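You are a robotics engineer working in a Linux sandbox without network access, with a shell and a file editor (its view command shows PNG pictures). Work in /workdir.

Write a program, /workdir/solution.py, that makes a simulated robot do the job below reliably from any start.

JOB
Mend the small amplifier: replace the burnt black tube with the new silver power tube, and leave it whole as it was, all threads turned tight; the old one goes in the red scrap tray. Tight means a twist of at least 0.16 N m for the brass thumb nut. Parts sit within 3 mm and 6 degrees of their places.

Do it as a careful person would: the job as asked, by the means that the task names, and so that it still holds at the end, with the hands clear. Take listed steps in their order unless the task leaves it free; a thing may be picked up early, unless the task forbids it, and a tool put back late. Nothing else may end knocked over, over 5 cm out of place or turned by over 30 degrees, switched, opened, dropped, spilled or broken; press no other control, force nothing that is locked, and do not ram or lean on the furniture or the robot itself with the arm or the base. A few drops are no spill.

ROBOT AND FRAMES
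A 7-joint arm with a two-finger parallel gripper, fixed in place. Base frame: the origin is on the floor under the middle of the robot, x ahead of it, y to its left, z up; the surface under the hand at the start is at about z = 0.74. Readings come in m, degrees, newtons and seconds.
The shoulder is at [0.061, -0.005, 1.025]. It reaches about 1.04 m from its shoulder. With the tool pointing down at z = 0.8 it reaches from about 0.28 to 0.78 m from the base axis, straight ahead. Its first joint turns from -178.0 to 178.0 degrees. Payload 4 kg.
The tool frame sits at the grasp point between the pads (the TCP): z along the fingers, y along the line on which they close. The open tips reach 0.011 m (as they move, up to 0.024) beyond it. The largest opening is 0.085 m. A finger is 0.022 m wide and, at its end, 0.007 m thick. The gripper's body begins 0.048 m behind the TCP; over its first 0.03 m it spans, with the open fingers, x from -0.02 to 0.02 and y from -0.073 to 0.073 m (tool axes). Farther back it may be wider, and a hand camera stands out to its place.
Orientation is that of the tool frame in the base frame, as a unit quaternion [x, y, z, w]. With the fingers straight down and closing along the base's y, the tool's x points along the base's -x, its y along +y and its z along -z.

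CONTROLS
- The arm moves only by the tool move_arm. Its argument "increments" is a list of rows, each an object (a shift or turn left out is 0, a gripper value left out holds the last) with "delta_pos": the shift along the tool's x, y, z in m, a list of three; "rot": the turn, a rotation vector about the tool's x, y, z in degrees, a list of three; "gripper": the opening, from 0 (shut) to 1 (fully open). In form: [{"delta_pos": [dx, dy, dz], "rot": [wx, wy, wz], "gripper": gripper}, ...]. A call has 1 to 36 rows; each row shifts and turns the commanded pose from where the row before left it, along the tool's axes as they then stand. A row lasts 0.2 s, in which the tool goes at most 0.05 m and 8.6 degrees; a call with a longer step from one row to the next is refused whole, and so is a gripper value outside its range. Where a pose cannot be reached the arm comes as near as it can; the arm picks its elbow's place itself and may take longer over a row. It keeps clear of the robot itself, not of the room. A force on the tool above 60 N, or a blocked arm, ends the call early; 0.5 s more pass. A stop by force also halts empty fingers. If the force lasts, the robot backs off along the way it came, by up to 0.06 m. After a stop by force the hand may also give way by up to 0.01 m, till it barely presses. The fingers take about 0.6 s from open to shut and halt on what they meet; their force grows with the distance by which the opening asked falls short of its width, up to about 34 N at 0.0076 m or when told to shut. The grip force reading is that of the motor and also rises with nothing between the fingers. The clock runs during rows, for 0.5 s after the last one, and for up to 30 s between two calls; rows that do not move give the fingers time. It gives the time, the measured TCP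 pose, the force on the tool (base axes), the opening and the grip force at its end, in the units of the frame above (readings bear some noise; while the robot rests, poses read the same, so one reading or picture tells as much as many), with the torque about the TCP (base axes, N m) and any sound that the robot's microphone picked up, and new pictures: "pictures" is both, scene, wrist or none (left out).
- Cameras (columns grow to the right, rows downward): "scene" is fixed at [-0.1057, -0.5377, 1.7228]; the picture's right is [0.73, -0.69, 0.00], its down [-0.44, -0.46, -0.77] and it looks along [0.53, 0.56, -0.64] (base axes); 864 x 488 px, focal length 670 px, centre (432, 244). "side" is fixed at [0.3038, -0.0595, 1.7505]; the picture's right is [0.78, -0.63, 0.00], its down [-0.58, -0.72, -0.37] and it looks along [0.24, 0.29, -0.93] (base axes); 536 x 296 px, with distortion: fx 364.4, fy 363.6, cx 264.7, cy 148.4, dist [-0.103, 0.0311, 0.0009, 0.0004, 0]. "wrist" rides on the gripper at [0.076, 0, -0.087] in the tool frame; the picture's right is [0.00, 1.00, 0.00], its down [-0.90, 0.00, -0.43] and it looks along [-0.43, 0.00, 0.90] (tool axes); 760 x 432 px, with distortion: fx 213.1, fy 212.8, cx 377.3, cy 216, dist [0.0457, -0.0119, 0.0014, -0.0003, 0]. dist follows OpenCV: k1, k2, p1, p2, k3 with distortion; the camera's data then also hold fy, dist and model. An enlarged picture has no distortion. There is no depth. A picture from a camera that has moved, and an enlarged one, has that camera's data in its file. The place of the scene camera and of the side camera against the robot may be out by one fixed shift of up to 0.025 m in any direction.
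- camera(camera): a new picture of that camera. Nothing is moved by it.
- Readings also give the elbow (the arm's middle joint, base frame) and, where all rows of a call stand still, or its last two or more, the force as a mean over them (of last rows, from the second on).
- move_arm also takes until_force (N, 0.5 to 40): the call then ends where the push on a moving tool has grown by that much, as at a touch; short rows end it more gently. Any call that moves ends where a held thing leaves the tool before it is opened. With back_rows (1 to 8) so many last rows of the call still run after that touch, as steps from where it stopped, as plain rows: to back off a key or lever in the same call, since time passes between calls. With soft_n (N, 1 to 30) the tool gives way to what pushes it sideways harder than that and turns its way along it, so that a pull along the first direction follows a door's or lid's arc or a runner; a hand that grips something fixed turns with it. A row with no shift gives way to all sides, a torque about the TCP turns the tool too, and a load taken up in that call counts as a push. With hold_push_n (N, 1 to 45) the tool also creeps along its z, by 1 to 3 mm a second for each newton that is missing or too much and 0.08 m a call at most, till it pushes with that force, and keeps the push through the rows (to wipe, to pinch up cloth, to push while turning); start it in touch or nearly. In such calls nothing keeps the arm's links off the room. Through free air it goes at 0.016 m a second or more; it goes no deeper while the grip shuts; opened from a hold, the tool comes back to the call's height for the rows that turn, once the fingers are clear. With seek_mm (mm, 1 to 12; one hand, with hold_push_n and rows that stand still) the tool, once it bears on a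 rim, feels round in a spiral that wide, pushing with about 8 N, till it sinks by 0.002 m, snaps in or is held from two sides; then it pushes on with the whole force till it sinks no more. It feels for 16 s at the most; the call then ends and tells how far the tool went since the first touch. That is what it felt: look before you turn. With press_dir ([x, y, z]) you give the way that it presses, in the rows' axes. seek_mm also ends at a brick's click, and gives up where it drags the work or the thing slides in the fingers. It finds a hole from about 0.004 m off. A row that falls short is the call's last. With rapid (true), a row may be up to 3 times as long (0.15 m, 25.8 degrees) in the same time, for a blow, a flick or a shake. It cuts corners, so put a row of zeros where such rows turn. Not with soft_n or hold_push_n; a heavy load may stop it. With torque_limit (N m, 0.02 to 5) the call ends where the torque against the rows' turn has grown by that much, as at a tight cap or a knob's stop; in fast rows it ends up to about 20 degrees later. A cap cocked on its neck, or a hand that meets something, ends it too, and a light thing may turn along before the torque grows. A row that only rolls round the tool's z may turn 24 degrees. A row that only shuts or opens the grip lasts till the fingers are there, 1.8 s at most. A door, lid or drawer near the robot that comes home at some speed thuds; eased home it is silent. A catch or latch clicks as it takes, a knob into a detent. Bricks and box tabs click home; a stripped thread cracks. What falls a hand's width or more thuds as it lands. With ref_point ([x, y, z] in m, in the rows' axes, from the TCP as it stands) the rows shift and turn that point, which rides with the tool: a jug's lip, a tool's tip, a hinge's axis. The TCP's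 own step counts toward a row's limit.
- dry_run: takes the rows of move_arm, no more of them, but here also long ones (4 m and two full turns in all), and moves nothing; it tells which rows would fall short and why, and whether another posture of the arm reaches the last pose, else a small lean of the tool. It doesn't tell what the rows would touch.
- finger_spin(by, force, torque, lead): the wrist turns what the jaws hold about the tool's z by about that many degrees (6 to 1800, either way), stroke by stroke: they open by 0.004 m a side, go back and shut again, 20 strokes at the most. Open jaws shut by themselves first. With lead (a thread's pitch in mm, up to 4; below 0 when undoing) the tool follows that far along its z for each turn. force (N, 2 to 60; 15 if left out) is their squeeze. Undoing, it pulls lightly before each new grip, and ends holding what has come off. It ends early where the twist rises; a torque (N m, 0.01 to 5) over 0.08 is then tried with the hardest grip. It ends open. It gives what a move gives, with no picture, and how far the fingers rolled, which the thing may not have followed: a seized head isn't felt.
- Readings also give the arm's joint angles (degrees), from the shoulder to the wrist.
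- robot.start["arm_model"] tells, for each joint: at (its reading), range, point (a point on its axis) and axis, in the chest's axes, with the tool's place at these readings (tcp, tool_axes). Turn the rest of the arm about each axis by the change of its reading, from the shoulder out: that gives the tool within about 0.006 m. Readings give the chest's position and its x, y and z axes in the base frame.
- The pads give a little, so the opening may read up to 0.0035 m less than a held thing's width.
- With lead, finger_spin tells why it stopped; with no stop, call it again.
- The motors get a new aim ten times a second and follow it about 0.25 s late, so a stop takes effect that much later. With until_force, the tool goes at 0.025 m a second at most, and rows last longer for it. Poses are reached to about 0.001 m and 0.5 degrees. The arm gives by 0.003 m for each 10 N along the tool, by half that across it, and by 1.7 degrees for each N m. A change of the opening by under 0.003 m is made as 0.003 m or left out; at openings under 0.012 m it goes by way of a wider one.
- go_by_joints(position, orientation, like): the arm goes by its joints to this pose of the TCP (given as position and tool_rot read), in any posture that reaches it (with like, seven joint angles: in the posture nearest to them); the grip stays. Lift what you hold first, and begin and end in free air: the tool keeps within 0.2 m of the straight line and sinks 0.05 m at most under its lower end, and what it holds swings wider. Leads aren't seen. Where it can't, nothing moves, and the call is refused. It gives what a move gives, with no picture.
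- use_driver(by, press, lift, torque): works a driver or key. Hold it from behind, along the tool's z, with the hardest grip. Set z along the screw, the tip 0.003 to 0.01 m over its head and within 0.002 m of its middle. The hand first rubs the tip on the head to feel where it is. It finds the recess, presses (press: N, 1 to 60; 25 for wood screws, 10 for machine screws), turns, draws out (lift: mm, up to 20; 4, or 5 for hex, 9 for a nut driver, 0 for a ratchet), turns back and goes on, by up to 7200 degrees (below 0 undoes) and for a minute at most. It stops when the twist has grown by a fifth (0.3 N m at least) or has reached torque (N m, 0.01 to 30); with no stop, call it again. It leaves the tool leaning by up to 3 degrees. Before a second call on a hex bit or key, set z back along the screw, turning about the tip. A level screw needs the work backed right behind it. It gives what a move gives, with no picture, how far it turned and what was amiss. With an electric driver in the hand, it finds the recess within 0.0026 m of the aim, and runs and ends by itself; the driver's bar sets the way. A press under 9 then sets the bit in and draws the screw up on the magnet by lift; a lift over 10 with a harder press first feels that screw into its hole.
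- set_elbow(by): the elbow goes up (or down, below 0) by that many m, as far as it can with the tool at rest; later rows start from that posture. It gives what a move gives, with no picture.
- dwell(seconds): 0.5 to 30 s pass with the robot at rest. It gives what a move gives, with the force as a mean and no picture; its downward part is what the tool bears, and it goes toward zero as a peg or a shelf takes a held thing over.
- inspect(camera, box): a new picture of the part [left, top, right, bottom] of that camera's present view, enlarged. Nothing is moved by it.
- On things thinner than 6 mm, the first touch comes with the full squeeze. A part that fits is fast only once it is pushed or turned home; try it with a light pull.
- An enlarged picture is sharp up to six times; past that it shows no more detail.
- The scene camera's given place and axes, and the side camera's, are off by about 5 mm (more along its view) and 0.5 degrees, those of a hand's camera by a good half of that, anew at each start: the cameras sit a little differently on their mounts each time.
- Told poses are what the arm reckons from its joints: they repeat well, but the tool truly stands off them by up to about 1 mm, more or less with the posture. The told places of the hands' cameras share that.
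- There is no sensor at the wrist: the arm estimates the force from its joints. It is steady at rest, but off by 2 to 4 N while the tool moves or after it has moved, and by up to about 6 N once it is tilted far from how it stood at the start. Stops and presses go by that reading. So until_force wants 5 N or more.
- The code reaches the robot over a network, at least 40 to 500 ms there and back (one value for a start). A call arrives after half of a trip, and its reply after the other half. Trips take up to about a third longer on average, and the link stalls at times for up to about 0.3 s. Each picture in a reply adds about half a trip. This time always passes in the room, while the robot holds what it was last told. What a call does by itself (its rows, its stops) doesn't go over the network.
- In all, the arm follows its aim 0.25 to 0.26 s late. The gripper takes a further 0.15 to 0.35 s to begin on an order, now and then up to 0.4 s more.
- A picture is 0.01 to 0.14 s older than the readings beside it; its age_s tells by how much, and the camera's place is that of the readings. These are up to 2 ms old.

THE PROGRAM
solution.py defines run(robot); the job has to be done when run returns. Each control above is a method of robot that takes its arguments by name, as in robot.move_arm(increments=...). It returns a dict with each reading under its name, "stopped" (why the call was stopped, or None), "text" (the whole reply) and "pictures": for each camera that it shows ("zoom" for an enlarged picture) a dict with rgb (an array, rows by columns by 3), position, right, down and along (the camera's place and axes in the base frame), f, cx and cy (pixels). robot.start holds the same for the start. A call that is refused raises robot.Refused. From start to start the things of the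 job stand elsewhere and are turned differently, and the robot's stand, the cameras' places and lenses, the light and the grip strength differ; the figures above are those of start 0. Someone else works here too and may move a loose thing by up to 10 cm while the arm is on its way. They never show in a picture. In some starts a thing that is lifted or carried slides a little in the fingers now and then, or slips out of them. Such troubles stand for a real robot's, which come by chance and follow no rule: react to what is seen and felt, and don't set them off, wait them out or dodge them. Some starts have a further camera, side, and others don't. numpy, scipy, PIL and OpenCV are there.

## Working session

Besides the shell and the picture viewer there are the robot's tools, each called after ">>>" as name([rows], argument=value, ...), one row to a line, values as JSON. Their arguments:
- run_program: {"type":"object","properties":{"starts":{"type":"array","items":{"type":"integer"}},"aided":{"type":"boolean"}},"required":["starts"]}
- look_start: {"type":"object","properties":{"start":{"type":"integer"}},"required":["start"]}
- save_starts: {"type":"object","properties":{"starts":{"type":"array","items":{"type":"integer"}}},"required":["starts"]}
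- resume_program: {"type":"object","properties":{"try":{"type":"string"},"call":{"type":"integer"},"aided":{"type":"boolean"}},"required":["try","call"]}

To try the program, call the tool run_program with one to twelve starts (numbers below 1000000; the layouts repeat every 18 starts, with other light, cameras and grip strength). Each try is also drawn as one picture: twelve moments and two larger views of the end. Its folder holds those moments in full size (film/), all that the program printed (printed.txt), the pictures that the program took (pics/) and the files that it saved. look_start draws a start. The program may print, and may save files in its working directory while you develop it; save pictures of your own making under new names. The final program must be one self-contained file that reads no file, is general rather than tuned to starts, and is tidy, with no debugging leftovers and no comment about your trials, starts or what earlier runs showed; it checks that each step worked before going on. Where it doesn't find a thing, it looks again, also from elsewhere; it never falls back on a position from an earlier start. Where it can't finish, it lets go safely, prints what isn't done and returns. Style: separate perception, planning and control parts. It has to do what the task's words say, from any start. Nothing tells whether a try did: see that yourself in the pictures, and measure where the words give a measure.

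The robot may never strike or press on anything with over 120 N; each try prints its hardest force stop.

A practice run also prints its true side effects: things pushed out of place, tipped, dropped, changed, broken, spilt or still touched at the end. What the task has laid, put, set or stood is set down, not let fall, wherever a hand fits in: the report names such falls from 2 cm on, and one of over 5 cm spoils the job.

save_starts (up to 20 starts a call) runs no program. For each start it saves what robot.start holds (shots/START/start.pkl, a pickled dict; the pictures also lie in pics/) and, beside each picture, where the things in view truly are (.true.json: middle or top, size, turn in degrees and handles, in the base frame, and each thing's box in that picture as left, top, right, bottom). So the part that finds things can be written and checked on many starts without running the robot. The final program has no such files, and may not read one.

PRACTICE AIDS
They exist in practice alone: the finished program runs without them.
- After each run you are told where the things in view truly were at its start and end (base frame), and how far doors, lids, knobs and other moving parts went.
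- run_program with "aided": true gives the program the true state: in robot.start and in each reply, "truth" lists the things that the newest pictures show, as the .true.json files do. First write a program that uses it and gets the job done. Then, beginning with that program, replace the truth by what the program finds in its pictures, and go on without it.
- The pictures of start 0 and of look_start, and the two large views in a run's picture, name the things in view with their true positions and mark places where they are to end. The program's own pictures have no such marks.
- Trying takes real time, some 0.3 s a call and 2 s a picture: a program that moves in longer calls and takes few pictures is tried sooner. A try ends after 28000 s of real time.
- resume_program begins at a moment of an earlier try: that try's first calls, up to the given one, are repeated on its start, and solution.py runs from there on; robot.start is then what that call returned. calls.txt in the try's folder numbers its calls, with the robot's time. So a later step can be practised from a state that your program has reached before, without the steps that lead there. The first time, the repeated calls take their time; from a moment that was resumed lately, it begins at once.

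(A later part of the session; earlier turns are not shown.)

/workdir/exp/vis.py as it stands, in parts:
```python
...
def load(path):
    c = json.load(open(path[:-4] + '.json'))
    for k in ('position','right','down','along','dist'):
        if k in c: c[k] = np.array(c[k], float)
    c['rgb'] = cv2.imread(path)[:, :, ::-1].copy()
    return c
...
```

```bash
cd /workdir && cat src/90_dev.py build.py; cat tmp/x2.py; echo ------; cat tmp/x3.py; echo ------; cat tmp/t4.py; echo -----; cat tmp/map.py; cat tmp/lg.sh
```

```text
# ---------------- development only ----------------
import pickle, time, base64, zlib, traceback
np.set_printoptions(precision=1, suppress=True, linewidth=250)
DEV = dict(stop_after=99, state=None, truth=True)
#CONFIG
LOG = dict(events=[], calls=0, pics=0, job=None, truth=[], clock=0)
SHAPES = {s.name: s for s in (NUT, CAGE, KEEPER, TRAY, STAND, TUBE, STUD, LID)}

def _loc(p):
    L = LOG['job'].layout
    q = L.local(p) if L.amplifier is not None else p
    return q
def _fmt(p):
    q = _loc(p); return f"{q[:3, 3] * 1000} yaw {yaw_of(q):.1f} el {np.degrees(np.arcsin(np.clip(q[2, 0], -1, 1))):.1f}"

def _watch(truth):
    j = LOG['job']; seen = LOG.setdefault('seen', {}); tool = j.arm.pose
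    for t in truth:
        if 'centre' not in t: continue
        c = np.array(t['centre']); inhand = spot(np.linalg.inv(tool), *c)
        if j.held and TN[j.held.shape.name] in t['name'] and np.linalg.norm(inhand) < 0.07 and ('cage' in t['name']) == (j.held.shape is CAGE) and ('keeper' in t['name']) == (j.held.shape is KEEPER):
            last = LOG.get('inhand')
            if last and last[0] is j.held and np.linalg.norm(inhand - last[1]) > 0.0025:
                print('    !!SLIDE', t['name'], (inhand - last[1]) * 1000, 'now', inhand * 1000, 'tilt', t.get('tilt'), 'yaw', t['yaw']); LOG.setdefault('notes', []).append(f"slide {j.held.name}@{LOG['calls']}")
            LOG['inhand'] = (j.held, inhand); seen.pop(t['name'], None)
        else:
            old = seen.setdefault(t['name'], [])
            if old and len(old) >= (2 if 'nut' in t['name'] or 'silver' in t['name'] and LOG['step'] > 5 else 1) and min(np.linalg.norm(c - o) for o in old) > 0.015:
                print('    !!MOVED', t['name'], _loc(frame(c))[:3, 3] * 1000, 'was', [_loc(frame(o))[:3, 3] * 1000 for o in old]); LOG.setdefault('notes', []).append(f"moved {t['name'][-10:]}@{LOG['calls']}")
            old[:] = [o for o in old if np.linalg.norm(c - o) > 0.015] + [c]
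    if not j.held: LOG['inhand'] = None

class Spy:
    def __init__(s, r): s.r = r; s.start = r.start; s.Refused = r.Refused
    def __getattr__(s, name):
        def call(**kw):
            LOG['calls'] += 1
            rep = getattr(s.r, name)(**kw)
            LOG['clock'] = rep.get('clock', LOG['clock'])
            if 'truth' in rep and name in ('inspect', 'camera'): LOG['truth'] = rep['truth']; _watch(rep['truth'])
            if name in ('inspect', 'camera'):
                for d in rep['pictures'].values(): d['n'] = LOG['calls']
            else:
                p = pose_of(rep['position'], Rotation.from_quat(rep['tool_rot']).as_matrix()); q = _loc(p); h, l = stance_of(q)
                o = {k: v for k, v in kw.items() if k in ('until_force', 'torque', 'by')}
                print(f"  [{LOG['calls']}] {name[:9]} {len(kw.get('increments', []))} {o or ''} t={rep['clock']:.0f} p={q[:3, 3] * 1000} h={h:.1f} l={l:.1f} w={rep['gripper_width'] * 1000:.1f} F={np.array(rep['force'])} Tz={rep['wrist_torque'][2]} j={np.array(rep['joint angles']).astype(int)}",
                      ('STOP ' + str(rep['stopped'])[:110]) if rep['stopped'] else '', ('HEARD ' + str(rep['heard'])) if rep.get('heard') else '')
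                for l in rep['text'].split('\n'):
                    if name != 'set_elbow' and ('short' in l or 'reach' in l or 'left' in l or 'slip' in l): print('      TEXT', l[:300])
                if name == 'finger_spin': print('      ', rep['text'].split('\n')[0][:300], [l[:200] for l in rep['text'].split('\n') if 'roll' in l])
            return rep
        return call

_pinit = Picture.__init__
def _init(self, data, mount=np.eye(4), opening=None):
    _pinit(self, data, mount, opening); self.n = data.get('n', 0); self.mount = mount; self.opening = opening
Picture.__init__ = _init
TN = {'nut': 'nut', 'cage': 'cage', 'keeper bar': 'keeper', 'tube': 'tube', 'scrap tray': 'scrap tray', 'cage with its nuts': 'cage'}
def _truth(shape, pose):
    c = spot(pose, *np.mean(shape.bounds, axis=0)) if shape.bounds else spot(pose, 0, 0, 0.096 - NUT_TOP)
    T = [t for t in LOG['truth'] if shape.name in TN and TN[shape.name] in t['name'] and 'centre' in t and not (shape.name == 'tube' and 'cage' in t['name'])]
    if not T: return ''
    t = min(T, key=lambda t: np.linalg.norm(t['centre'] - c))
    return f" TRUE d={_loc(frame(c))[:3, 3] * 1000 - _loc(frame(t['centre']))[:3, 3] * 1000} yaw {t['yaw']} tilt {t.get('tilt')}"
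def _wrap(name):
    f = globals()[name]
    def g(picture, shape, *a, **k):
        t0 = time.process_time(); pose, score = f(picture, shape, *a, **k)
        extra = f" moved {step_between(a[0], pose) * [1e3, 1e3, 1e3, 1, 1, 1]}" if name != 'find_around' else ''
        print(f"    <{picture.n}> {name} {shape.name} s={score:.2f} " + ('' if pose is None else _fmt(pose) + extra + _truth(shape, pose)) + f" cpu {time.process_time() - t0:.1f}")
        LOG['events'].append(dict(f=name, n=picture.n, shape=shape.name, args=[x for x in a if not callable(x)], pose=pose, score=score, mount=picture.mount, opening=picture.opening,
                                  truth=LOG['truth'], amp=LOG['job'].layout.amplifier, tool=LOG['job'].arm.pose, step=LOG.get('step')))
        return pose, score
    globals()[name] = g
for _n in ('find_near', 'find_around', 'find_in_fingers'): _wrap(_n)
_cal = calibrate
def calibrate(s, a):
    m, A, miss = _cal(s, a); print('    calib', len(s), step_between(np.eye(4), m) * [1e3, 1e3, 1e3, 10, 10, 10], A[:3, 3] * 1000, round(yaw_of(A), 2), 'miss', round(miss * 1000, 2)); return m, A, miss
_gb = glass_brightness
def glass_brightness(p, t):
    b = _gb(p, t); print('    brightness', b); return b

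def _state(j):
    T = j.layout.things
    return dict(mount=j.camera.mount, amp=j.layout.amplifier, things=[(t.name, t.pose) for t in T], mounted=[T.index(t) for t in j.mounted], aim=j.arm.aim,
                plain={k: v for k, v in vars(j).items() if k in ('burnt_side', 'grip')}, held=T.index(j.held) if j.held else None)
def _restore(j, s):
    T = j.layout.things; j.camera.mount, j.layout.amplifier = s['mount'], s['amp']; vars(j).update(s['plain']); j.arm.aim = s['aim']
    for t, (n, p) in zip(T, s['things']): t.name, t.pose = n, p
    j.mounted = {T[i] for i in s['mounted']}; j.held = None if s['held'] is None else T[s['held']]

def run(robot):
    spy = Spy(robot); first = 0; st = DEV['state'] and pickle.loads(zlib.decompress(base64.b64decode(DEV['state'])))
    if st:
        spy.start = dict(st['start']); spy.start.update(robot.dwell(seconds=0.5)); spy.start['pictures'] = {'wrist': robot.camera(camera='wrist')['pictures']['wrist']}
        LOG['calls'] = st['calls'] + 2; first = st['index']
    job = LOG['job'] = Job(spy); states = []; summary = []
    if st: _restore(job, st)
    keep = {k: spy.start[k] for k in ('arm_model', 'chest position', 'chest axes')}
    try:
        for index, (title, step) in list(enumerate(job.steps()))[first:]:
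            if index > DEV['stop_after']: break
            print(f"== {index} {title} (after call {LOG['calls']})"); LOG['step'] = index
            states.append(dict(_state(job), index=index, calls=LOG['calls'], start=keep))
            def counted(step=step):
                try: step()
                except Trouble as t: summary.append(f"{index}:{str(t)[:70]}"); raise
            if not job.attempt(title, counted): summary.append('GAVE UP'); break
        else: summary.append('FINISHED')
        states.append(dict(_state(job), index=index, calls=LOG['calls'], start=keep))
    except Exception:
        traceback.print_exc(file=__import__('sys').stdout); summary.append('CRASH')
    finally:
        pickle.dump(dict(events=LOG['events'], states=states), open('log.pkl', 'wb'))
    print('\n' * 40 + ' ' * 3000); print('SUMMARY', summary, LOG.get('notes', ''), 't', LOG['clock'], 'calls', LOG['calls'], 'burnt', job.burnt_side)
import sys,glob,pickle,zlib,base64
src=''.join(open(f).read() for f in sorted(glob.glob('/workdir/src/[0-7]*.py')))
if len(sys.argv)>1:
    dev=open('/workdir/src/90_dev.py').read(); cfg=''
    for a in sys.argv[2:]:
        k,v=a.split('=',1)
        if k=='resume':
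            run,i=v.split(':'); st=[s for s in pickle.load(open(glob.glob(f'/workdir/runs/{run}/**/log.pkl',recursive=True)[0],'rb'))['states'] if s['index']==int(i)][0]
            cfg+=f"DEV['state']={base64.b64encode(zlib.compress(pickle.dumps(st)))!r}\n"; print('resume call',st['calls'])
        elif k=='extra': dev+=open(v).read()
        else: cfg+=f"DEV['{k}']={v}\n"
    src+=dev.replace('#CONFIG',cfg)
compile(src,'solution.py','exec'); open('/workdir/solution.py','w').write(src); print(len(src.split('\n')),'lines')

def _unscrew(self, side):
    nut = self.nuts[side]
    stud, rise = self.seat(nut)[:3, 3], 0.0
    self.come_to_nut(nut, stud, rise, -STROKE / 2)
    while rise < STUD_TOP - CAGE_TOP:
        before = rise
        rise += self.stroke(nut, stud, 0.0, 1)
        if rise > THREAD:
            gripping = self.arm.aim
            if not self.arm.feel(0.008, 7, 0.001):
                self.grip = np.linalg.inv(tool_pose((0, 0, NUT_GRASP_HEIGHT - before), 0))
                self.hold(nut)
                return
            self.arm.move([gripping])
def _remove_nut(self, side):
    nut = self.nuts[side]
    if nut in self.mounted: self.unscrew(side)
    self.take(nut); self.check_grip()
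    pose = self.layout.parking(nut, self.grip, (-0.02 + 0.03 * side, 0.15), (-90, 90, -180))
    self.travel(raised(self.tool_for(pose), 0.02)); self.check_grip()
    self.travel(raised(self.tool_for(pose), 0.1)); self.check_grip()
    self.travel(raised(self.tool_for(pose), 0.02)); self.check_grip()
    self.arm.feel(-0.03, 5.5); self.let_go(); nut.pose = pose
def _keeper(self):
    for k in range(5):
        self.take(self.keeper, from_above(0.002, (0, 180)))
        self.travel(self.layout.tool_at(-0.12, 0.0, 0.06, -90)); self.check_grip()
        self.refit(self.keeper)
Job.unscrew, Job.remove_nut, Job.remove_keeper = _unscrew, _remove_nut, _keeper
------

def _fit(self):
    tube, side = self.new_tube, self.burnt_side
    self.take_new_tube()
    pose = self.layout.socket_place(tube, self.grip, side, round(tube.width + 0.008, 3))
    self.travel(raised(self.tool_for(pose), 0.11))
    self.arm.raise_elbow()
    self.arm.correct(raised(self.tool_for(pose), 0.11))
    self.arm.feel(-0.09, 8, 0.005)
    for off in ((0, 0.0, 0), (0.002, 0.002, 0), (0, -0.003, 0)):
        self.arm.home_in(shifted(raised(self.tool_for(pose), SPIGOT + 0.002), self.layout.amplifier[:3, :3] @ off), carry(self.grip, np.array([(-SPIGOT, 0, 0)])))
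        g = self.grip; self.check_grip(); self.grip = g
        r = self.robot.move_arm(increments=[{}] * 3, hold_push_n=26, seek_mm=5, press_dir=(-self.arm.pose[2, :3]).tolist())
        print(r['text'][:500].split('position')[0]); self.arm.read(r); self.arm.aim = self.arm.pose
        self.check_grip(); self.grip = g
        self.arm.feel(0.02, 35, 0.002)
        self.check_grip(); self.grip = g
Job.fit_tube = _fit
------
exec(open('/workdir/tmp/dv.py').read())
def layout(s):
    S=pickle.load(open(f'shots/{s}/start.pkl','rb'))
    T=json.load(open(f'shots/{s}/pics/000_scene.true.json'))['things']; g=lambda n:[t for t in T if t['name']==n][0]
    L=Layout(Kinematics(S)); cg=g('tube cage'); L.amplifier=frame([*cg['centre'][:2],.747],cg['yaw']+90)
    def th(n,sh,w,p): t=Thing(n,sh,w); t.pose=p; L.things.append(t); return t
    tray=th('tray',TRAY,None,frame([*g('scrap')['top'][:2],.777],g('scrap')['yaw']))
    new=th('new',TUBE,.029,frame(g('silver power tube')['centre'],g('silver power tube')['yaw'])@frame((-.0295,0,0)))
    return L,th,tray,new
def loc(L,p): q=L.local(p); return f"({q[0,3]*1000:.0f},{q[1,3]*1000:.0f},{yaw_of(q):.0f})"
for s in range(18):
    L,th,tray,new=layout(s); t0=time.time(); out=f'{s} '
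    tubes=[th('t',TUBE,.029,L.at(0,sg*SOCKET_Y,SOCKET_TOP,-90*sg,-90)) for sg in (1,-1)]
    for sh,w,wish,yaws in ((NUT,.0235,(.01,.15),(-90,90,-180)),(NUT,.0235,(-.05,.15),(-90,90,-180)),(CAGE,.048,(-.13,.17),(-90,0,180,90)),(KEEPER,.0335,(-.01,.23),(180,0,-90,90))):
        t=th('x',sh,w,None); g=GRASPS[sh][0] if sh is not NUT else tool_pose((0,0,.0145),0); t.pose=L.parking(t,np.linalg.inv(g),wish,yaws); out+=loc(L,t.pose)
    for sg,t in zip((1,-1),tubes):
        p=L.socket_place(t,np.linalg.inv(SOCKET_GRASP),sg,.041); out+=' none' if p is None else f" {wrap(stance_of(L.local(p@SOCKET_GRASP))[0]+90*sg):.0f}"
    try:
        p=L.tray_place(tubes[0],np.linalg.inv(SOCKET_GRASP),tray); d=np.linalg.inv(tray.pose)@p; out+=f" tray yaw {yaw_of(d):.0f} tilt {np.degrees(np.arcsin(d[2,0])):.0f} "
    except Trouble as e: out+='NOTRAY '
    g,o=L.grasp(new,GRASPS[TUBE]); out+=f"lean pick {L.grasp(new,[SOCKET_GRASP])[1]} vert {o} "
    if o: out+=loc(L,L.parking(new,np.linalg.inv(g),(-.11,-.12),(180,-135,135,-90,90),SOCKET_GRASP))
    print(out,round(time.time()-t0,1))
L,*_=layout(1)
for a in ((-.0854,.0146,.2515,125.6,-31.5),(0,0,.26,180,0),(-.008,.0015,.2456,90,-40),(0,0,.2,90,0)):
    p=L.tool_at(*a); print(L.kinematics.bend(p),L.kinematics.solve(p),L.kinematics.slack(p))
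-----
# map.py run:step ... -> top maps
exec(open('/workdir/tmp/dv.py').read())
def job_from(run,index):
    L=runlog(run); st=[s for s in L['states'] if s['index']==index][0]
    lay=Layout(Kinematics(st['start'])); lay.amplifier=st['amp']
    shapes=[NUT,NUT,TUBE,TUBE,CAGE,KEEPER,TUBE,TRAY,STAND]; widths=[.0235,.0235,.029,.029,.048,.0335,.029,None,None]
    for (n,p),s,w in zip(st['things'],shapes,widths):
        t=Thing(n,s,w); t.pose=p; lay.things.append(t)
    return lay,st,L
def topmap(lay,label='',extra=()):
    im=np.full((420,620,3),255,np.uint8)
    def px(p): return np.rint(np.c_[310-p[:,1]*1000, 190-p[:,0]*1000]).astype(np.int32)
    cv2.polylines(im,[px(np.array(oblong(BOARD_X,BOARD_Y)))],True,(255,0,0))
    for m,a,h,top in lay.blocks():
        if top>0.11 and m[0]>0.2: continue
        cv2.polylines(im,[px(m+(np.array(oblong((-1,1),(-1,1)))*h)@a.T)],True,(0,0,0))
    for t in lay.things:
        if t.pose is not None and t.shape is TUBE:
            cv2.circle(im,tuple(px(lay.local(t.pose)[None,:3,3])[0].tolist()),4,(0,0,255),-1)
    for pts,col in extra:
        for p in px(pts): cv2.circle(im,tuple(p.tolist()),1,col,-1)
    b=np.linalg.inv(lay.amplifier)[:2,3]; cv2.putText(im,label+f' robot {np.rint(b*1000)}',(5,15),0,0.5,(0,0,0))
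    return im
if __name__=='__main__' and len(sys.argv)>1:
    ims=[]
    for a in sys.argv[1:]:
        run,i=a.split(':'); lay,st,L=job_from(run,int(i)); ims.append(topmap(lay,a))
    sheet(ims,3,520)
#!/bin/bash
# lg.sh RUN START FROM TO [width]
awk -v a="$3" -v b="$4" '/^== /{k=$2} k>=a && k<=b' /workdir/runs/$1_start$2/printed.txt | grep -v '^ *$' | sed -E 's/ +/ /g; s/\[ /[/g; s/move_arm/mv/; s/ cpu [0-9.]+//; s/ yaw -?[0-9.]+ tilt/ tilt/; s/find_//' | sed -E "s/STOP stopped in row ([0-9]+).*/STOP\1/; s/.until_force.: //" | grep -v "as far as the arm can: row 1$" | cut -c1-${5:-230}
```

```bash
cd /workdir && cat tmp/dv.py tmp/ov.py tmp/ov2.py; ls runs | tail -30; ls runs/010_start9 runs/010_start9/film; python3 -c "
import json
T=json.load(open('shots/0/pics/000_scene.true.json'))
for t in T['things']: print(t)
"
```

```text
import json,glob,sys,time,pickle
import numpy as np, cv2
np.set_printoptions(precision=2,suppress=True,linewidth=220)
for f in sorted(glob.glob('/workdir/src/[0-7]*.py')): exec(compile(open(f).read(),f,'exec'))
def data(path):
    c=json.load(open(path[:-4]+'.json')); c['rgb']=cv2.imread(path)[:,:,::-1].copy(); return c
def draw(pic,items,label='',crop=None,mask=True):
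    im=pic.image.astype(np.uint8)[:,:,::-1].copy()
    im=(255*(im/255.)**0.7).astype(np.uint8)
    if mask:
        cs,_=cv2.findContours(pic.clear,cv2.RETR_LIST,cv2.CHAIN_APPROX_NONE); cv2.drawContours(im,cs,-1,(255,0,0),1)
    K=2; im=cv2.resize(im,None,fx=K,fy=K,interpolation=cv2.INTER_CUBIC); allp=[]
    for k,(sh,pose) in enumerate(items):
        px,_=pic.trace(pic.outline(sh,pose),pose); allp.append(px)
        for p in px: cv2.circle(im,tuple(int(v) for v in np.rint((p+.5)*K-.5)),2,[(0,255,0),(255,0,255),(0,255,255)][k%3],-1)
    if crop:
        p=np.vstack(allp)*K; c=(p.min(0)+p.max(0))/2; r=np.ptp(p,axis=0).max()*.5*crop+10
        M=np.array([[240/r,0,240-c[0]*240/r],[0,240/r,240-c[1]*240/r]]); im=cv2.warpAffine(im,M,(480,480),flags=cv2.INTER_AREA)
    for i,l in enumerate(label.split('\n')): cv2.putText(im,l,(4,16+18*i),0,0.55,(0,0,0),3); cv2.putText(im,l,(4,16+18*i),0,0.55,(0,255,255),1)
    return im
def sheet(ims,cols,w,out='/workdir/tmp/a.png'):
    ims=[cv2.resize(i,(w,int(i.shape[0]*w/i.shape[1])),interpolation=cv2.INTER_AREA) for i in ims]
    H=max(i.shape[0] for i in ims); ims=[np.pad(i,((0,H-i.shape[0]),(0,0),(0,0))) for i in ims]
    while len(ims)%cols: ims.append(np.zeros_like(ims[0]))
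    cv2.imwrite(out,np.vstack([np.hstack(ims[j:j+cols]) for j in range(0,len(ims),cols)]))
SH={s.name:s for s in (NUT,CAGE,KEEPER,TRAY,STAND,TUBE,STUD,LID)}
def runlog(run):
    d=f'/workdir/runs/{run}'; L=pickle.load(open(glob.glob(d+'/**/log.pkl',recursive=True)[0],'rb'))
    pics=sorted(f for f in glob.glob(d+'/pics/*.png') if not f.split('/')[-1].startswith('000'))
    ns=[int(l.split()[0]) for l in open(d+'/calls.txt') if l.split() and l.split()[0].isdigit() and l.split()[-1] in('inspect','camera')]
    L['pic']=dict(zip(ns[-len(pics):],pics)); return L
def evpic(L,e): return Picture(data(L['pic'][e['n']]),e['mount'],e['opening'])
def evdraw(L,e,crop=1.6,extra=()):
    return draw(evpic(L,e),[(SH[e['shape']],e['pose'])]+list(extra),f"{e['n']} {e['shape']} {e['score']:.2f}",crop)
# ov.py COLS W CROP run:n,n ... | run:shape
exec(open('/workdir/tmp/dv.py').read())
ims=[]
for a in sys.argv[4:]:
    run,sel=a.split(':'); L=runlog(run)
    for e in L['events']:
        if e['pose'] is not None and (str(e['n']) in sel.split(',') or e['shape']==sel): ims.append(evdraw(L,e,float(sys.argv[3])))
sheet(ims,int(sys.argv[1]),int(sys.argv[2]))
# full picture overlays: fit (green) and prior (magenta)
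exec(open('/workdir/tmp/dv.py').read())
ims=[]
for a in sys.argv[3:]:
    run,sel=a.split(':'); L=runlog(run)
    for e in L['events']:
        if e['pose'] is not None and (str(e['n']) in sel.split(',') or e['shape']==sel):
            ims.append(evdraw(L,e,None,[(SH[e['shape']],e['args'][0])] if e['f']!='find_around' else []))
sheet(ims,int(sys.argv[1]),int(sys.argv[2]))
008_start7
009_start0
009_start1
009_start15
009_start3
009_start6
009_start9
010_start0
010_start1
010_start6
010_start9
011_start1
011_start2
011_start26
011_start28
011_start29
011_start3
011_start30
011_start31
011_start32
011_start4
011_start5
011_start7
012_start1
013_start1
013_start26
013_start29
013_start30
013_start4
014_start5
runs/010_start9:
calls.txt
film
film.png
log.pkl
pics
printed.txt
solution.py

runs/010_start9/film:
00_0s.png
01_33s.png
02_72s.png
03_124s.png
04_162s.png
05_220s.png
06_284s.png
07_353s.png
08_436s.png
09_612s.png
10_787s.png
11_981s.png
{'name': 'tube cage', 'centre': [0.583, 0.225, 0.843], 'size': [0.148, 0.048, 0.092], 'yaw': -90.0, 'tilt': 0, 'foot_top_z': [0.797, 0.889], 'box': [387, 214, 455, 293]}
{'name': 'silver power tube', 'centre': [0.455, -0.023, 0.763], 'size': [0.032, 0.032, 0.083], 'yaw': 160.0, 'tilt': 92, 'foot_top_z': [0.745, 0.78], 'box': [441, 370, 485, 397]}
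{'name': 'brass thumb nut', 'centre': [0.583, 0.283, 0.895], 'size': [0.024, 0.024, 0.012], 'yaw': -90.0, 'tilt': 0, 'foot_top_z': [0.889, 0.901], 'box': [395, 214, 407, 224]}
{'name': 'brass thumb nut', 'centre': [0.583, 0.167, 0.895], 'size': [0.024, 0.024, 0.012], 'yaw': -90.0, 'tilt': 0, 'foot_top_z': [0.889, 0.901], 'box': [435, 240, 447, 251]}
{'name': 'scrap', 'top': [0.443, 0.16, 0.751], 'size': [0.104, 0.069], 'yaw': 135.0}
{'name': 'red scrap tray', 'centre': [0.443, 0.16, 0.762], 'size': [0.11, 0.075, 0.03], 'yaw': 135.0, 'tilt': 0, 'foot_top_z': [0.747, 0.777], 'box': [360, 313, 420, 352]}
{'name': 'amplifier chassis', 'centre': [0.605, 0.225, 0.823], 'size': [0.23, 0.165, 0.153], 'yaw': -90.0, 'tilt': 0, 'foot_top_z': [0.747, 0.9], 'box': [370, 209, 496, 324]}
{'name': 'blue job board', 'centre': [0.573, 0.215, 0.75], 'size': [0.54, 0.34, 0.021], 'yaw': -90.0, 'tilt': 0, 'foot_top_z': [0.74, 0.761], 'box': [282, 205, 574, 418]}
```

View /workdir/start0/pics/000_scene.png

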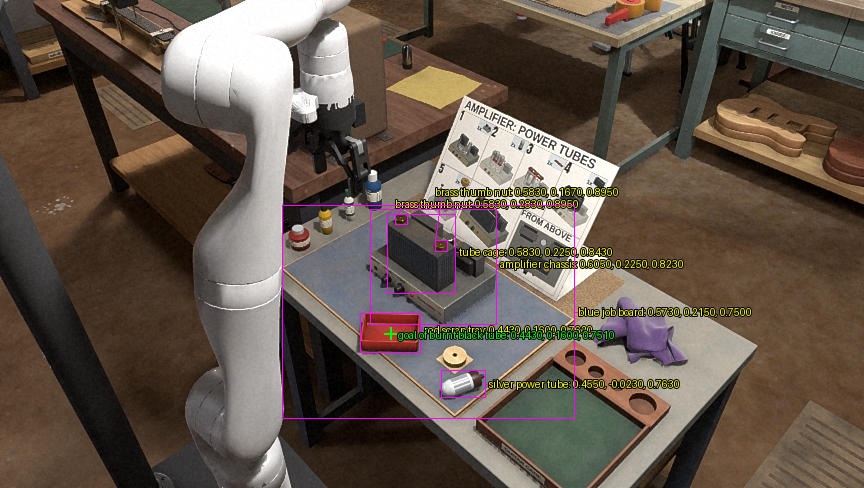

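```bash
cd /workdir && awk '/^== 9/{k=1} k' runs/014_start5/printed.txt | grep -v '^ *$' | sed -E 's/ +/ /g; s/ j=\[[^]]*\]//' | cut -c1-330 | sed -n 14,48p; echo; tmp/lg.sh 011 7 12 12 200 | sed -E 's/ j=\[[^]]*\]//' | tail -42
```

```text
 [189] move_arm 3 {'until_force': 8} t=454 p=[-131.6 -115.3 34.1] h=90.0 l=1.5 w=28.5 F=[ 0. -1.6 -1. ] Tz=0.03 
 [190] move_arm 7 {'until_force': 5.5} t=456 p=[-130.8 -115.5 29.3] h=90.0 l=1.5 w=28.5 F=[-0.4 -2.4 1. ] Tz=0.03 STOP stopped in row 5: the force on the tool changed by as much as was asked; the commanded pose now lies on the ro 
 [191] move_arm 1 t=457 p=[-130.8 -115.5 29.3] h=90.0 l=1.5 w=42.8 F=[-0.2 -2.3 0.4] Tz=0.02 
 [192] move_arm 34 t=465 p=[-130.4 -134.9 69.1] h=-90.3 l=35.1 w=45.5 F=[ 0.3 -0.3 -1.1] Tz=-0.02 
 [193] set_elbow 0 {'by': 0.3} t=468 p=[-130.6 -135. 69. ] h=-89.8 l=34.9 w=45.5 F=[ 0.8 0.5 -0.5] Tz=0.17 
 <194> find_near tube s=1.10 [-126.4 -87.3 16. ] yaw -90.3 el 0.0 moved [-2.7 3.6 0. 0. 0. -0.3] TRUE d=[ 1.1 1.5 -1.7] yaw 42.0 tilt 92 cpu 0.4
 [195] move_arm 1 t=470 p=[-126.3 -132.2 63. ] h=-90.3 l=34.9 w=45.5 F=[ 0.7 0.3 -0.6] Tz=0.02 
 [196] move_arm 1 t=471 p=[-126.1 -132.8 61.3] h=-90.3 l=34.9 w=45.5 F=[ 0.7 -0.1 -1.1] Tz=-0.11 
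 [197] move_arm 7 {'until_force': 9} t=473 p=[-126.3 -132.6 29.7] h=-90.3 l=34.9 w=45.5 F=[ 0.8 -0.6 0.8] Tz=0.14 
 [198] move_arm 1 t=474 p=[-126.3 -132.6 29.8] h=-90.3 l=34.9 w=45.5 F=[ 0.8 -0.6 0.9] Tz=0.13 
 [199] move_arm 1 t=476 p=[-126.3 -132.7 29.8] h=-90.3 l=34.9 w=29.3 F=[ 0.9 -0.4 1.1] Tz=0.13 
 [200] move_arm 2 {'until_force': 18} t=477 p=[-126.6 -132.6 39.2] h=-90.3 l=34.9 w=29.3 F=[ 0.9 -1.7 -0.3] Tz=-0.02 
 <201> find_in_fingers tube s=1.10 [-125. -87.3 25.4] yaw -90.3 el -0.0 moved [ 0. 1.3 0. -0. -0. 0. ] TRUE d=[ 1.1 1.5 -1.3] yaw 41.0 tilt 92 cpu 1.4
 [202] move_arm 19 t=484 p=[-60.5 -85.6 143.3] h=166.8 l=-0.1 w=29.3 F=[ 1.4 -1.8 0.9] Tz=0.07 
 [203] move_arm 18 t=488 p=[ 1.9 -41.1 219.1] h=89.9 l=-55.1 w=29.3 F=[ 2.2 -0.3 -2.3] Tz=0.21 
 [204] move_arm 1 t=490 p=[ 1.1 -39.9 219.5] h=89.9 l=-55.1 w=29.3 F=[ 2.2 -0.7 -2.4] Tz=0.1 
 [205] move_arm 18 {'until_force': 8} t=494 p=[ 1. -38.9 129.4] h=90.0 l=-55.2 w=28.8 F=[ 1.6 -0.7 -1. ] Tz=-0.05 
 [206] move_arm 1 t=495 p=[ 1.7 -39.5 127.3] h=90.0 l=-55.1 w=28.8 F=[ 1. -0.7 -0.8] Tz=-0.01 
 [207] move_arm 1 t=496 p=[ 1.2 -40.3 126.2] h=90.0 l=-55.1 w=28.8 F=[ 0.7 -0.8 -0.5] Tz=-0.06 
 [208] move_arm 1 t=497 p=[ 1.7 -39.3 124.8] h=90.0 l=-55.1 w=28.8 F=[ 0.6 -0.7 -0.6] Tz=0.05 
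 [209] move_arm 1 t=498 p=[ 1. -40.1 122.7] h=90.0 l=-55.1 w=28.8 F=[ 0.2 -1. 0. ] Tz=-0.26 
 <210> find_in_fingers tube s=0.83 [ 1.7 -24.5 78.8] yaw -91.4 el 85.1 moved [ 1.4 -2. -1.7 -0. -4.9 0.1] TRUE d=[ 1. 0.3 -0.5] yaw -71.0 tilt 2 cpu 1.3
 [211] move_arm 3 t=504 p=[ -0.2 -39.3 108.4] h=90.5 l=-56.6 w=29.3 F=[-0.5 -2.2 0.2] Tz=-0.15 STOP stopped in row 3: it sank and bears again, or is held from two sides; the commanded pose is now the measured o HEARD snap
clock: 504.4
 <212> find_in_fingers tube s=1.03 [ 0.3 -22.8 64.7] yaw -91.0 el 83.6 moved [ 1.1 -2.2 -1.5 -0. -4.8 0.5] TRUE d=[ 0.2 0.6 -0.7] yaw -71.0 tilt 0 cpu 1.1
 [213] move_arm 10 {'until_force': 35} t=509 p=[ 0.1 -39.5 128.5] h=90.5 l=-56.6 w=29.3 F=[-0.5 -0.4 -1. ] Tz=-0.03 HEARD pop
 <214> find_in_fingers tube s=0.88 [ 0.4 -23. 84.7] yaw -91.0 el 83.7 moved [ 1. -2. -1.5 0.1 -4.9 0.4] TRUE d=[ 0.4 0.4 -1.7] yaw -71.0 tilt 0 cpu 1.0
 [215] move_arm 1 t=511 p=[ 3.4 -37.8 127.4] h=90.0 l=-55.2 w=29.3 F=[-0.6 -1.7 -1.4] Tz=-0.07 
 [216] move_arm 1 t=512 p=[ 3.3 -37.8 126.4] h=90.0 l=-55.2 w=29.3 F=[-0.1 -1.3 -1.1] Tz=-0.02 
 [217] move_arm 1 t=513 p=[ 3.4 -38.1 125. ] h=90.0 l=-55.2 w=29.3 F=[-0.1 -1.1 -0.8] Tz=0.16 
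 <218> find_in_fingers tube s=0.54 [ 1.5 -24.1 79.2] yaw -41.3 el 89.8 moved [-0.6 0.5 -0. -0. 0. -0.2] TRUE d=[-2.7 1.1 -3. ] yaw -71.0 tilt 2 cpu 1.4
 [219] move_arm 3 t=522 p=[ -0.8 -39.1 108.5] h=90.5 l=-56.1 w=29.3 F=[ 0.3 -0.3 0.7] Tz=0.04 STOP stopped in row 3: it sank and bears again, or is held from two sides; the commanded pose is now the measured o HEARD snap
clock: 522.3
 <220> find_in_fingers tube s=0.70 [ -3. -22.8 63.5] yaw -73.4 el 88.3 moved [-0.1 0.6 -1.7 0. -0.6 -0.4] TRUE d=[-2. 2.3 -1.8] yaw -71.0 tilt 0 cpu 1.4
 [221] move_arm 10 {'until_force': 35} t=527 p=[ -0. -38.5 128.4] h=90.5 l=-56.2 w=29.3 F=[ 1.1 0.1 -0.7] Tz=-0.18 HEARD pop

 <290> in_fingers nut s=1.27 [0.3 -57.8 162.7] yaw -89.2 el 0.0 moved [-0.4 -0.1 -0. -0. -0. 0. ] TRUE d=[0.6 0.1 -0.9] tilt 0
 [291] mv 5 {5} t=559 p=[1. -58.1 174.5] h=-89.2 l=0.2 w=23.6 F=[1.5 0.6 1.2] Tz=0.05 STOP4
 [292] mv 29 t=565 p=[0.9 -57.7 173.6] h=50.7 l=-0.1 w=23.6 F=[3.7 0.1 -2.8] Tz=0.06 
 [293] mv 1 t=566 p=[-0.2 -57.4 174.8] h=50.7 l=-0.1 w=33.1 F=[0.2 0. -0.8] Tz=0.0 
 [294] mv 1 t=567 p=[-0.2 -57.4 174.6] h=50.7 l=-0.1 w=33.1 F=[0.2 -0.1 -0.8] Tz=0.0 
 [295] mv 10 t=571 p=[-0. -57.9 174.3] h=-88.7 l=0.0 w=33.1 F=[0.8 0.9 -0.4] Tz=0.0 
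 [296] mv 1 t=572 p=[-0. -57.7 174.1] h=-89.4 l=-0.1 w=33.1 F=[0.9 1. 0.8] Tz=0.01 
 [297] mv 11 t=576 p=[0.4 -58.1 173.9] h=50.4 l=-0.3 w=23.9 F=[4. -1.6 1.8] Tz=0.08 
 [298] mv 1 t=577 p=[-0. -57.4 172.6] h=50.5 l=-0.0 w=34.0 F=[0.9 0. 0.7] Tz=-0.04 
 [299] mv 10 t=580 p=[-0.5 -58.3 172.3] h=-88.9 l=-0.2 w=34.0 F=[0.7 -1.2 0.1] Tz=-0.01 
 [300] mv 1 t=581 p=[0.9 -57. 173.3] h=-89.0 l=-0.2 w=34.0 F=[1.1 -1.4 -1.1] Tz=0.03 
 [301] mv 11 t=586 p=[-0. -58.3 172.5] h=50.5 l=-0.2 w=23.6 F=[-0.6 -3.4 0.2] Tz=0.05 
 [302] mv 1 t=587 p=[0.5 -57.1 172.6] h=50.5 l=-0.2 w=33.1 F=[0.1 0.2 -0.3] Tz=0.05 
 [303] mv 10 t=590 p=[0.6 -57.6 172.6] h=-88.9 l=0.2 w=33.1 F=[1. -0.9 0.2] Tz=0.07 
 [304] mv 1 t=591 p=[0.8 -57.3 172.2] h=-89.1 l=0.2 w=33.1 F=[1.2 -1.4 0.1] Tz=0.07 
 [305] mv 11 t=596 p=[0.9 -57.4 171.5] h=50.8 l=0.3 w=23.6 F=[-1. -0.5 2.7] Tz=0.01 
 [306] mv 1 t=597 p=[0.8 -57.5 170.4] h=50.7 l=0.3 w=33.1 F=[0.3 -0.2 0.3] Tz=0.07 
 [307] mv 10 t=600 p=[1. -57.6 171.1] h=-88.9 l=-0.2 w=33.1 F=[0.4 -0.2 0.6] Tz=0.01 
 [308] mv 1 t=601 p=[-0.5 -58.1 171.6] h=-89.4 l=0.5 w=33.1 F=[1.1 0. -0.1] Tz=-0.03 
 [309] mv 11 t=606 p=[0.7 -57.4 170.6] h=50.5 l=-0.3 w=23.9 F=[3.5 2.7 0.8] Tz=-0.07 
 [310] mv 1 t=607 p=[0.1 -58.1 170.9] h=50.7 l=-0.2 w=33.7 F=[-0.6 0.7 0.8] Tz=0.03 
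 [311] mv 10 t=610 p=[0.1 -58.2 171. ] h=-89.1 l=0.3 w=33.7 F=[1.4 0.6 -1. ] Tz=-0.03 
 [312] mv 1 t=611 p=[-0.1 -57.9 170.7] h=-89.2 l=-0.2 w=33.7 F=[1. 0.2 0.1] Tz=-0.03 
 [313] mv 11 t=615 p=[0.8 -57.6 170.2] h=50.7 l=0.0 w=23.6 F=[-0.1 -0.2 -0.5] Tz=0.0 
 [314] mv 1 t=616 p=[0.9 -57.6 170.4] h=50.7 l=0.0 w=33.1 F=[0.5 0.1 -0.7] Tz=0.07 
 [315] mv 10 t=620 p=[0.7 -57.5 169.9] h=-88.9 l=-0.1 w=33.1 F=[1. 0.1 -0.5] Tz=-0.03 
 [316] mv 1 t=621 p=[-0. -58.7 170.2] h=-89.2 l=-0.2 w=33.1 F=[1.4 0.1 -0.4] Tz=-0.16 
 [317] mv 11 t=625 p=[0.7 -57.3 169.8] h=50.5 l=-0.1 w=23.2 F=[4. 1.1 2. ] Tz=0.02 
 [318] mv 1 t=626 p=[-0.6 -57.8 168.8] h=50.7 l=-0.0 w=33.1 F=[1.2 0.2 0.4] Tz=0.0 
 [319] mv 10 t=630 p=[-0.7 -57.8 169.1] h=-89.1 l=-0.2 w=33.1 F=[0.1 0.5 -0.1] Tz=-0.01 
 [320] mv 1 t=631 p=[0.4 -58.2 170.1] h=-89.2 l=0.2 w=33.1 F=[-1.1 1.1 -0.4] Tz=-0.02 
 [321] mv 11 t=635 p=[0.4 -57.5 169.6] h=50.4 l=-0.2 w=23.9 F=[-0.4 -0.6 1.9] Tz=-0.09 
 [322] mv 1 t=636 p=[0.7 -57.8 168.2] h=51.0 l=-0.2 w=33.7 F=[-0.3 -0.3 -0.1] Tz=-0.03 
 [323] mv 10 t=640 p=[1. -58.1 168.7] h=-89.2 l=-0.0 w=33.7 F=[0.6 -0.2 0.4] Tz=-0.05 
 [324] mv 1 t=641 p=[0.2 -57.6 170.2] h=-89.2 l=0.2 w=33.7 F=[0.4 -1.2 -0.6] Tz=-0.05 
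 [325] mv 11 t=645 p=[0.5 -57.8 169.1] h=50.7 l=0.2 w=23.6 F=[0. -0.3 -1.2] Tz=-0.01 
 [326] mv 1 t=646 p=[0.6 -57.8 169.2] h=50.7 l=0.2 w=33.1 F=[0.5 0.6 -1.1] Tz=-0.02 
 [327] mv 9 t=649 p=[0.7 -58.5 169. ] h=-109.0 l=0.0 w=33.1 F=[1.8 -1.1 0.5] Tz=0.05 
 [328] mv 1 t=650 p=[-0. -58. 168.8] h=-109.2 l=-0.1 w=33.1 F=[0.7 -1.7 0.7] Tz=0.03 
 [329] finger_sp 0 {'by': 720, 'torque': 0.27} t=668 p=[0.5 -56.6 167.3] h=90.5 l=-0.2 w=36.0 F=[1. 0.2 -0.3] Tz=-0.04 STOP the twist at the wrist rose to the torque asked f
 clock: 668.4 ['fingers rolled: 194.0']
 [330] mv 2 t=669 p=[0.4 -56.5 192.9] h=90.5 l=-0.2 w=36.0 F=[0.7 -0.6 0.5] Tz=0.0 
```

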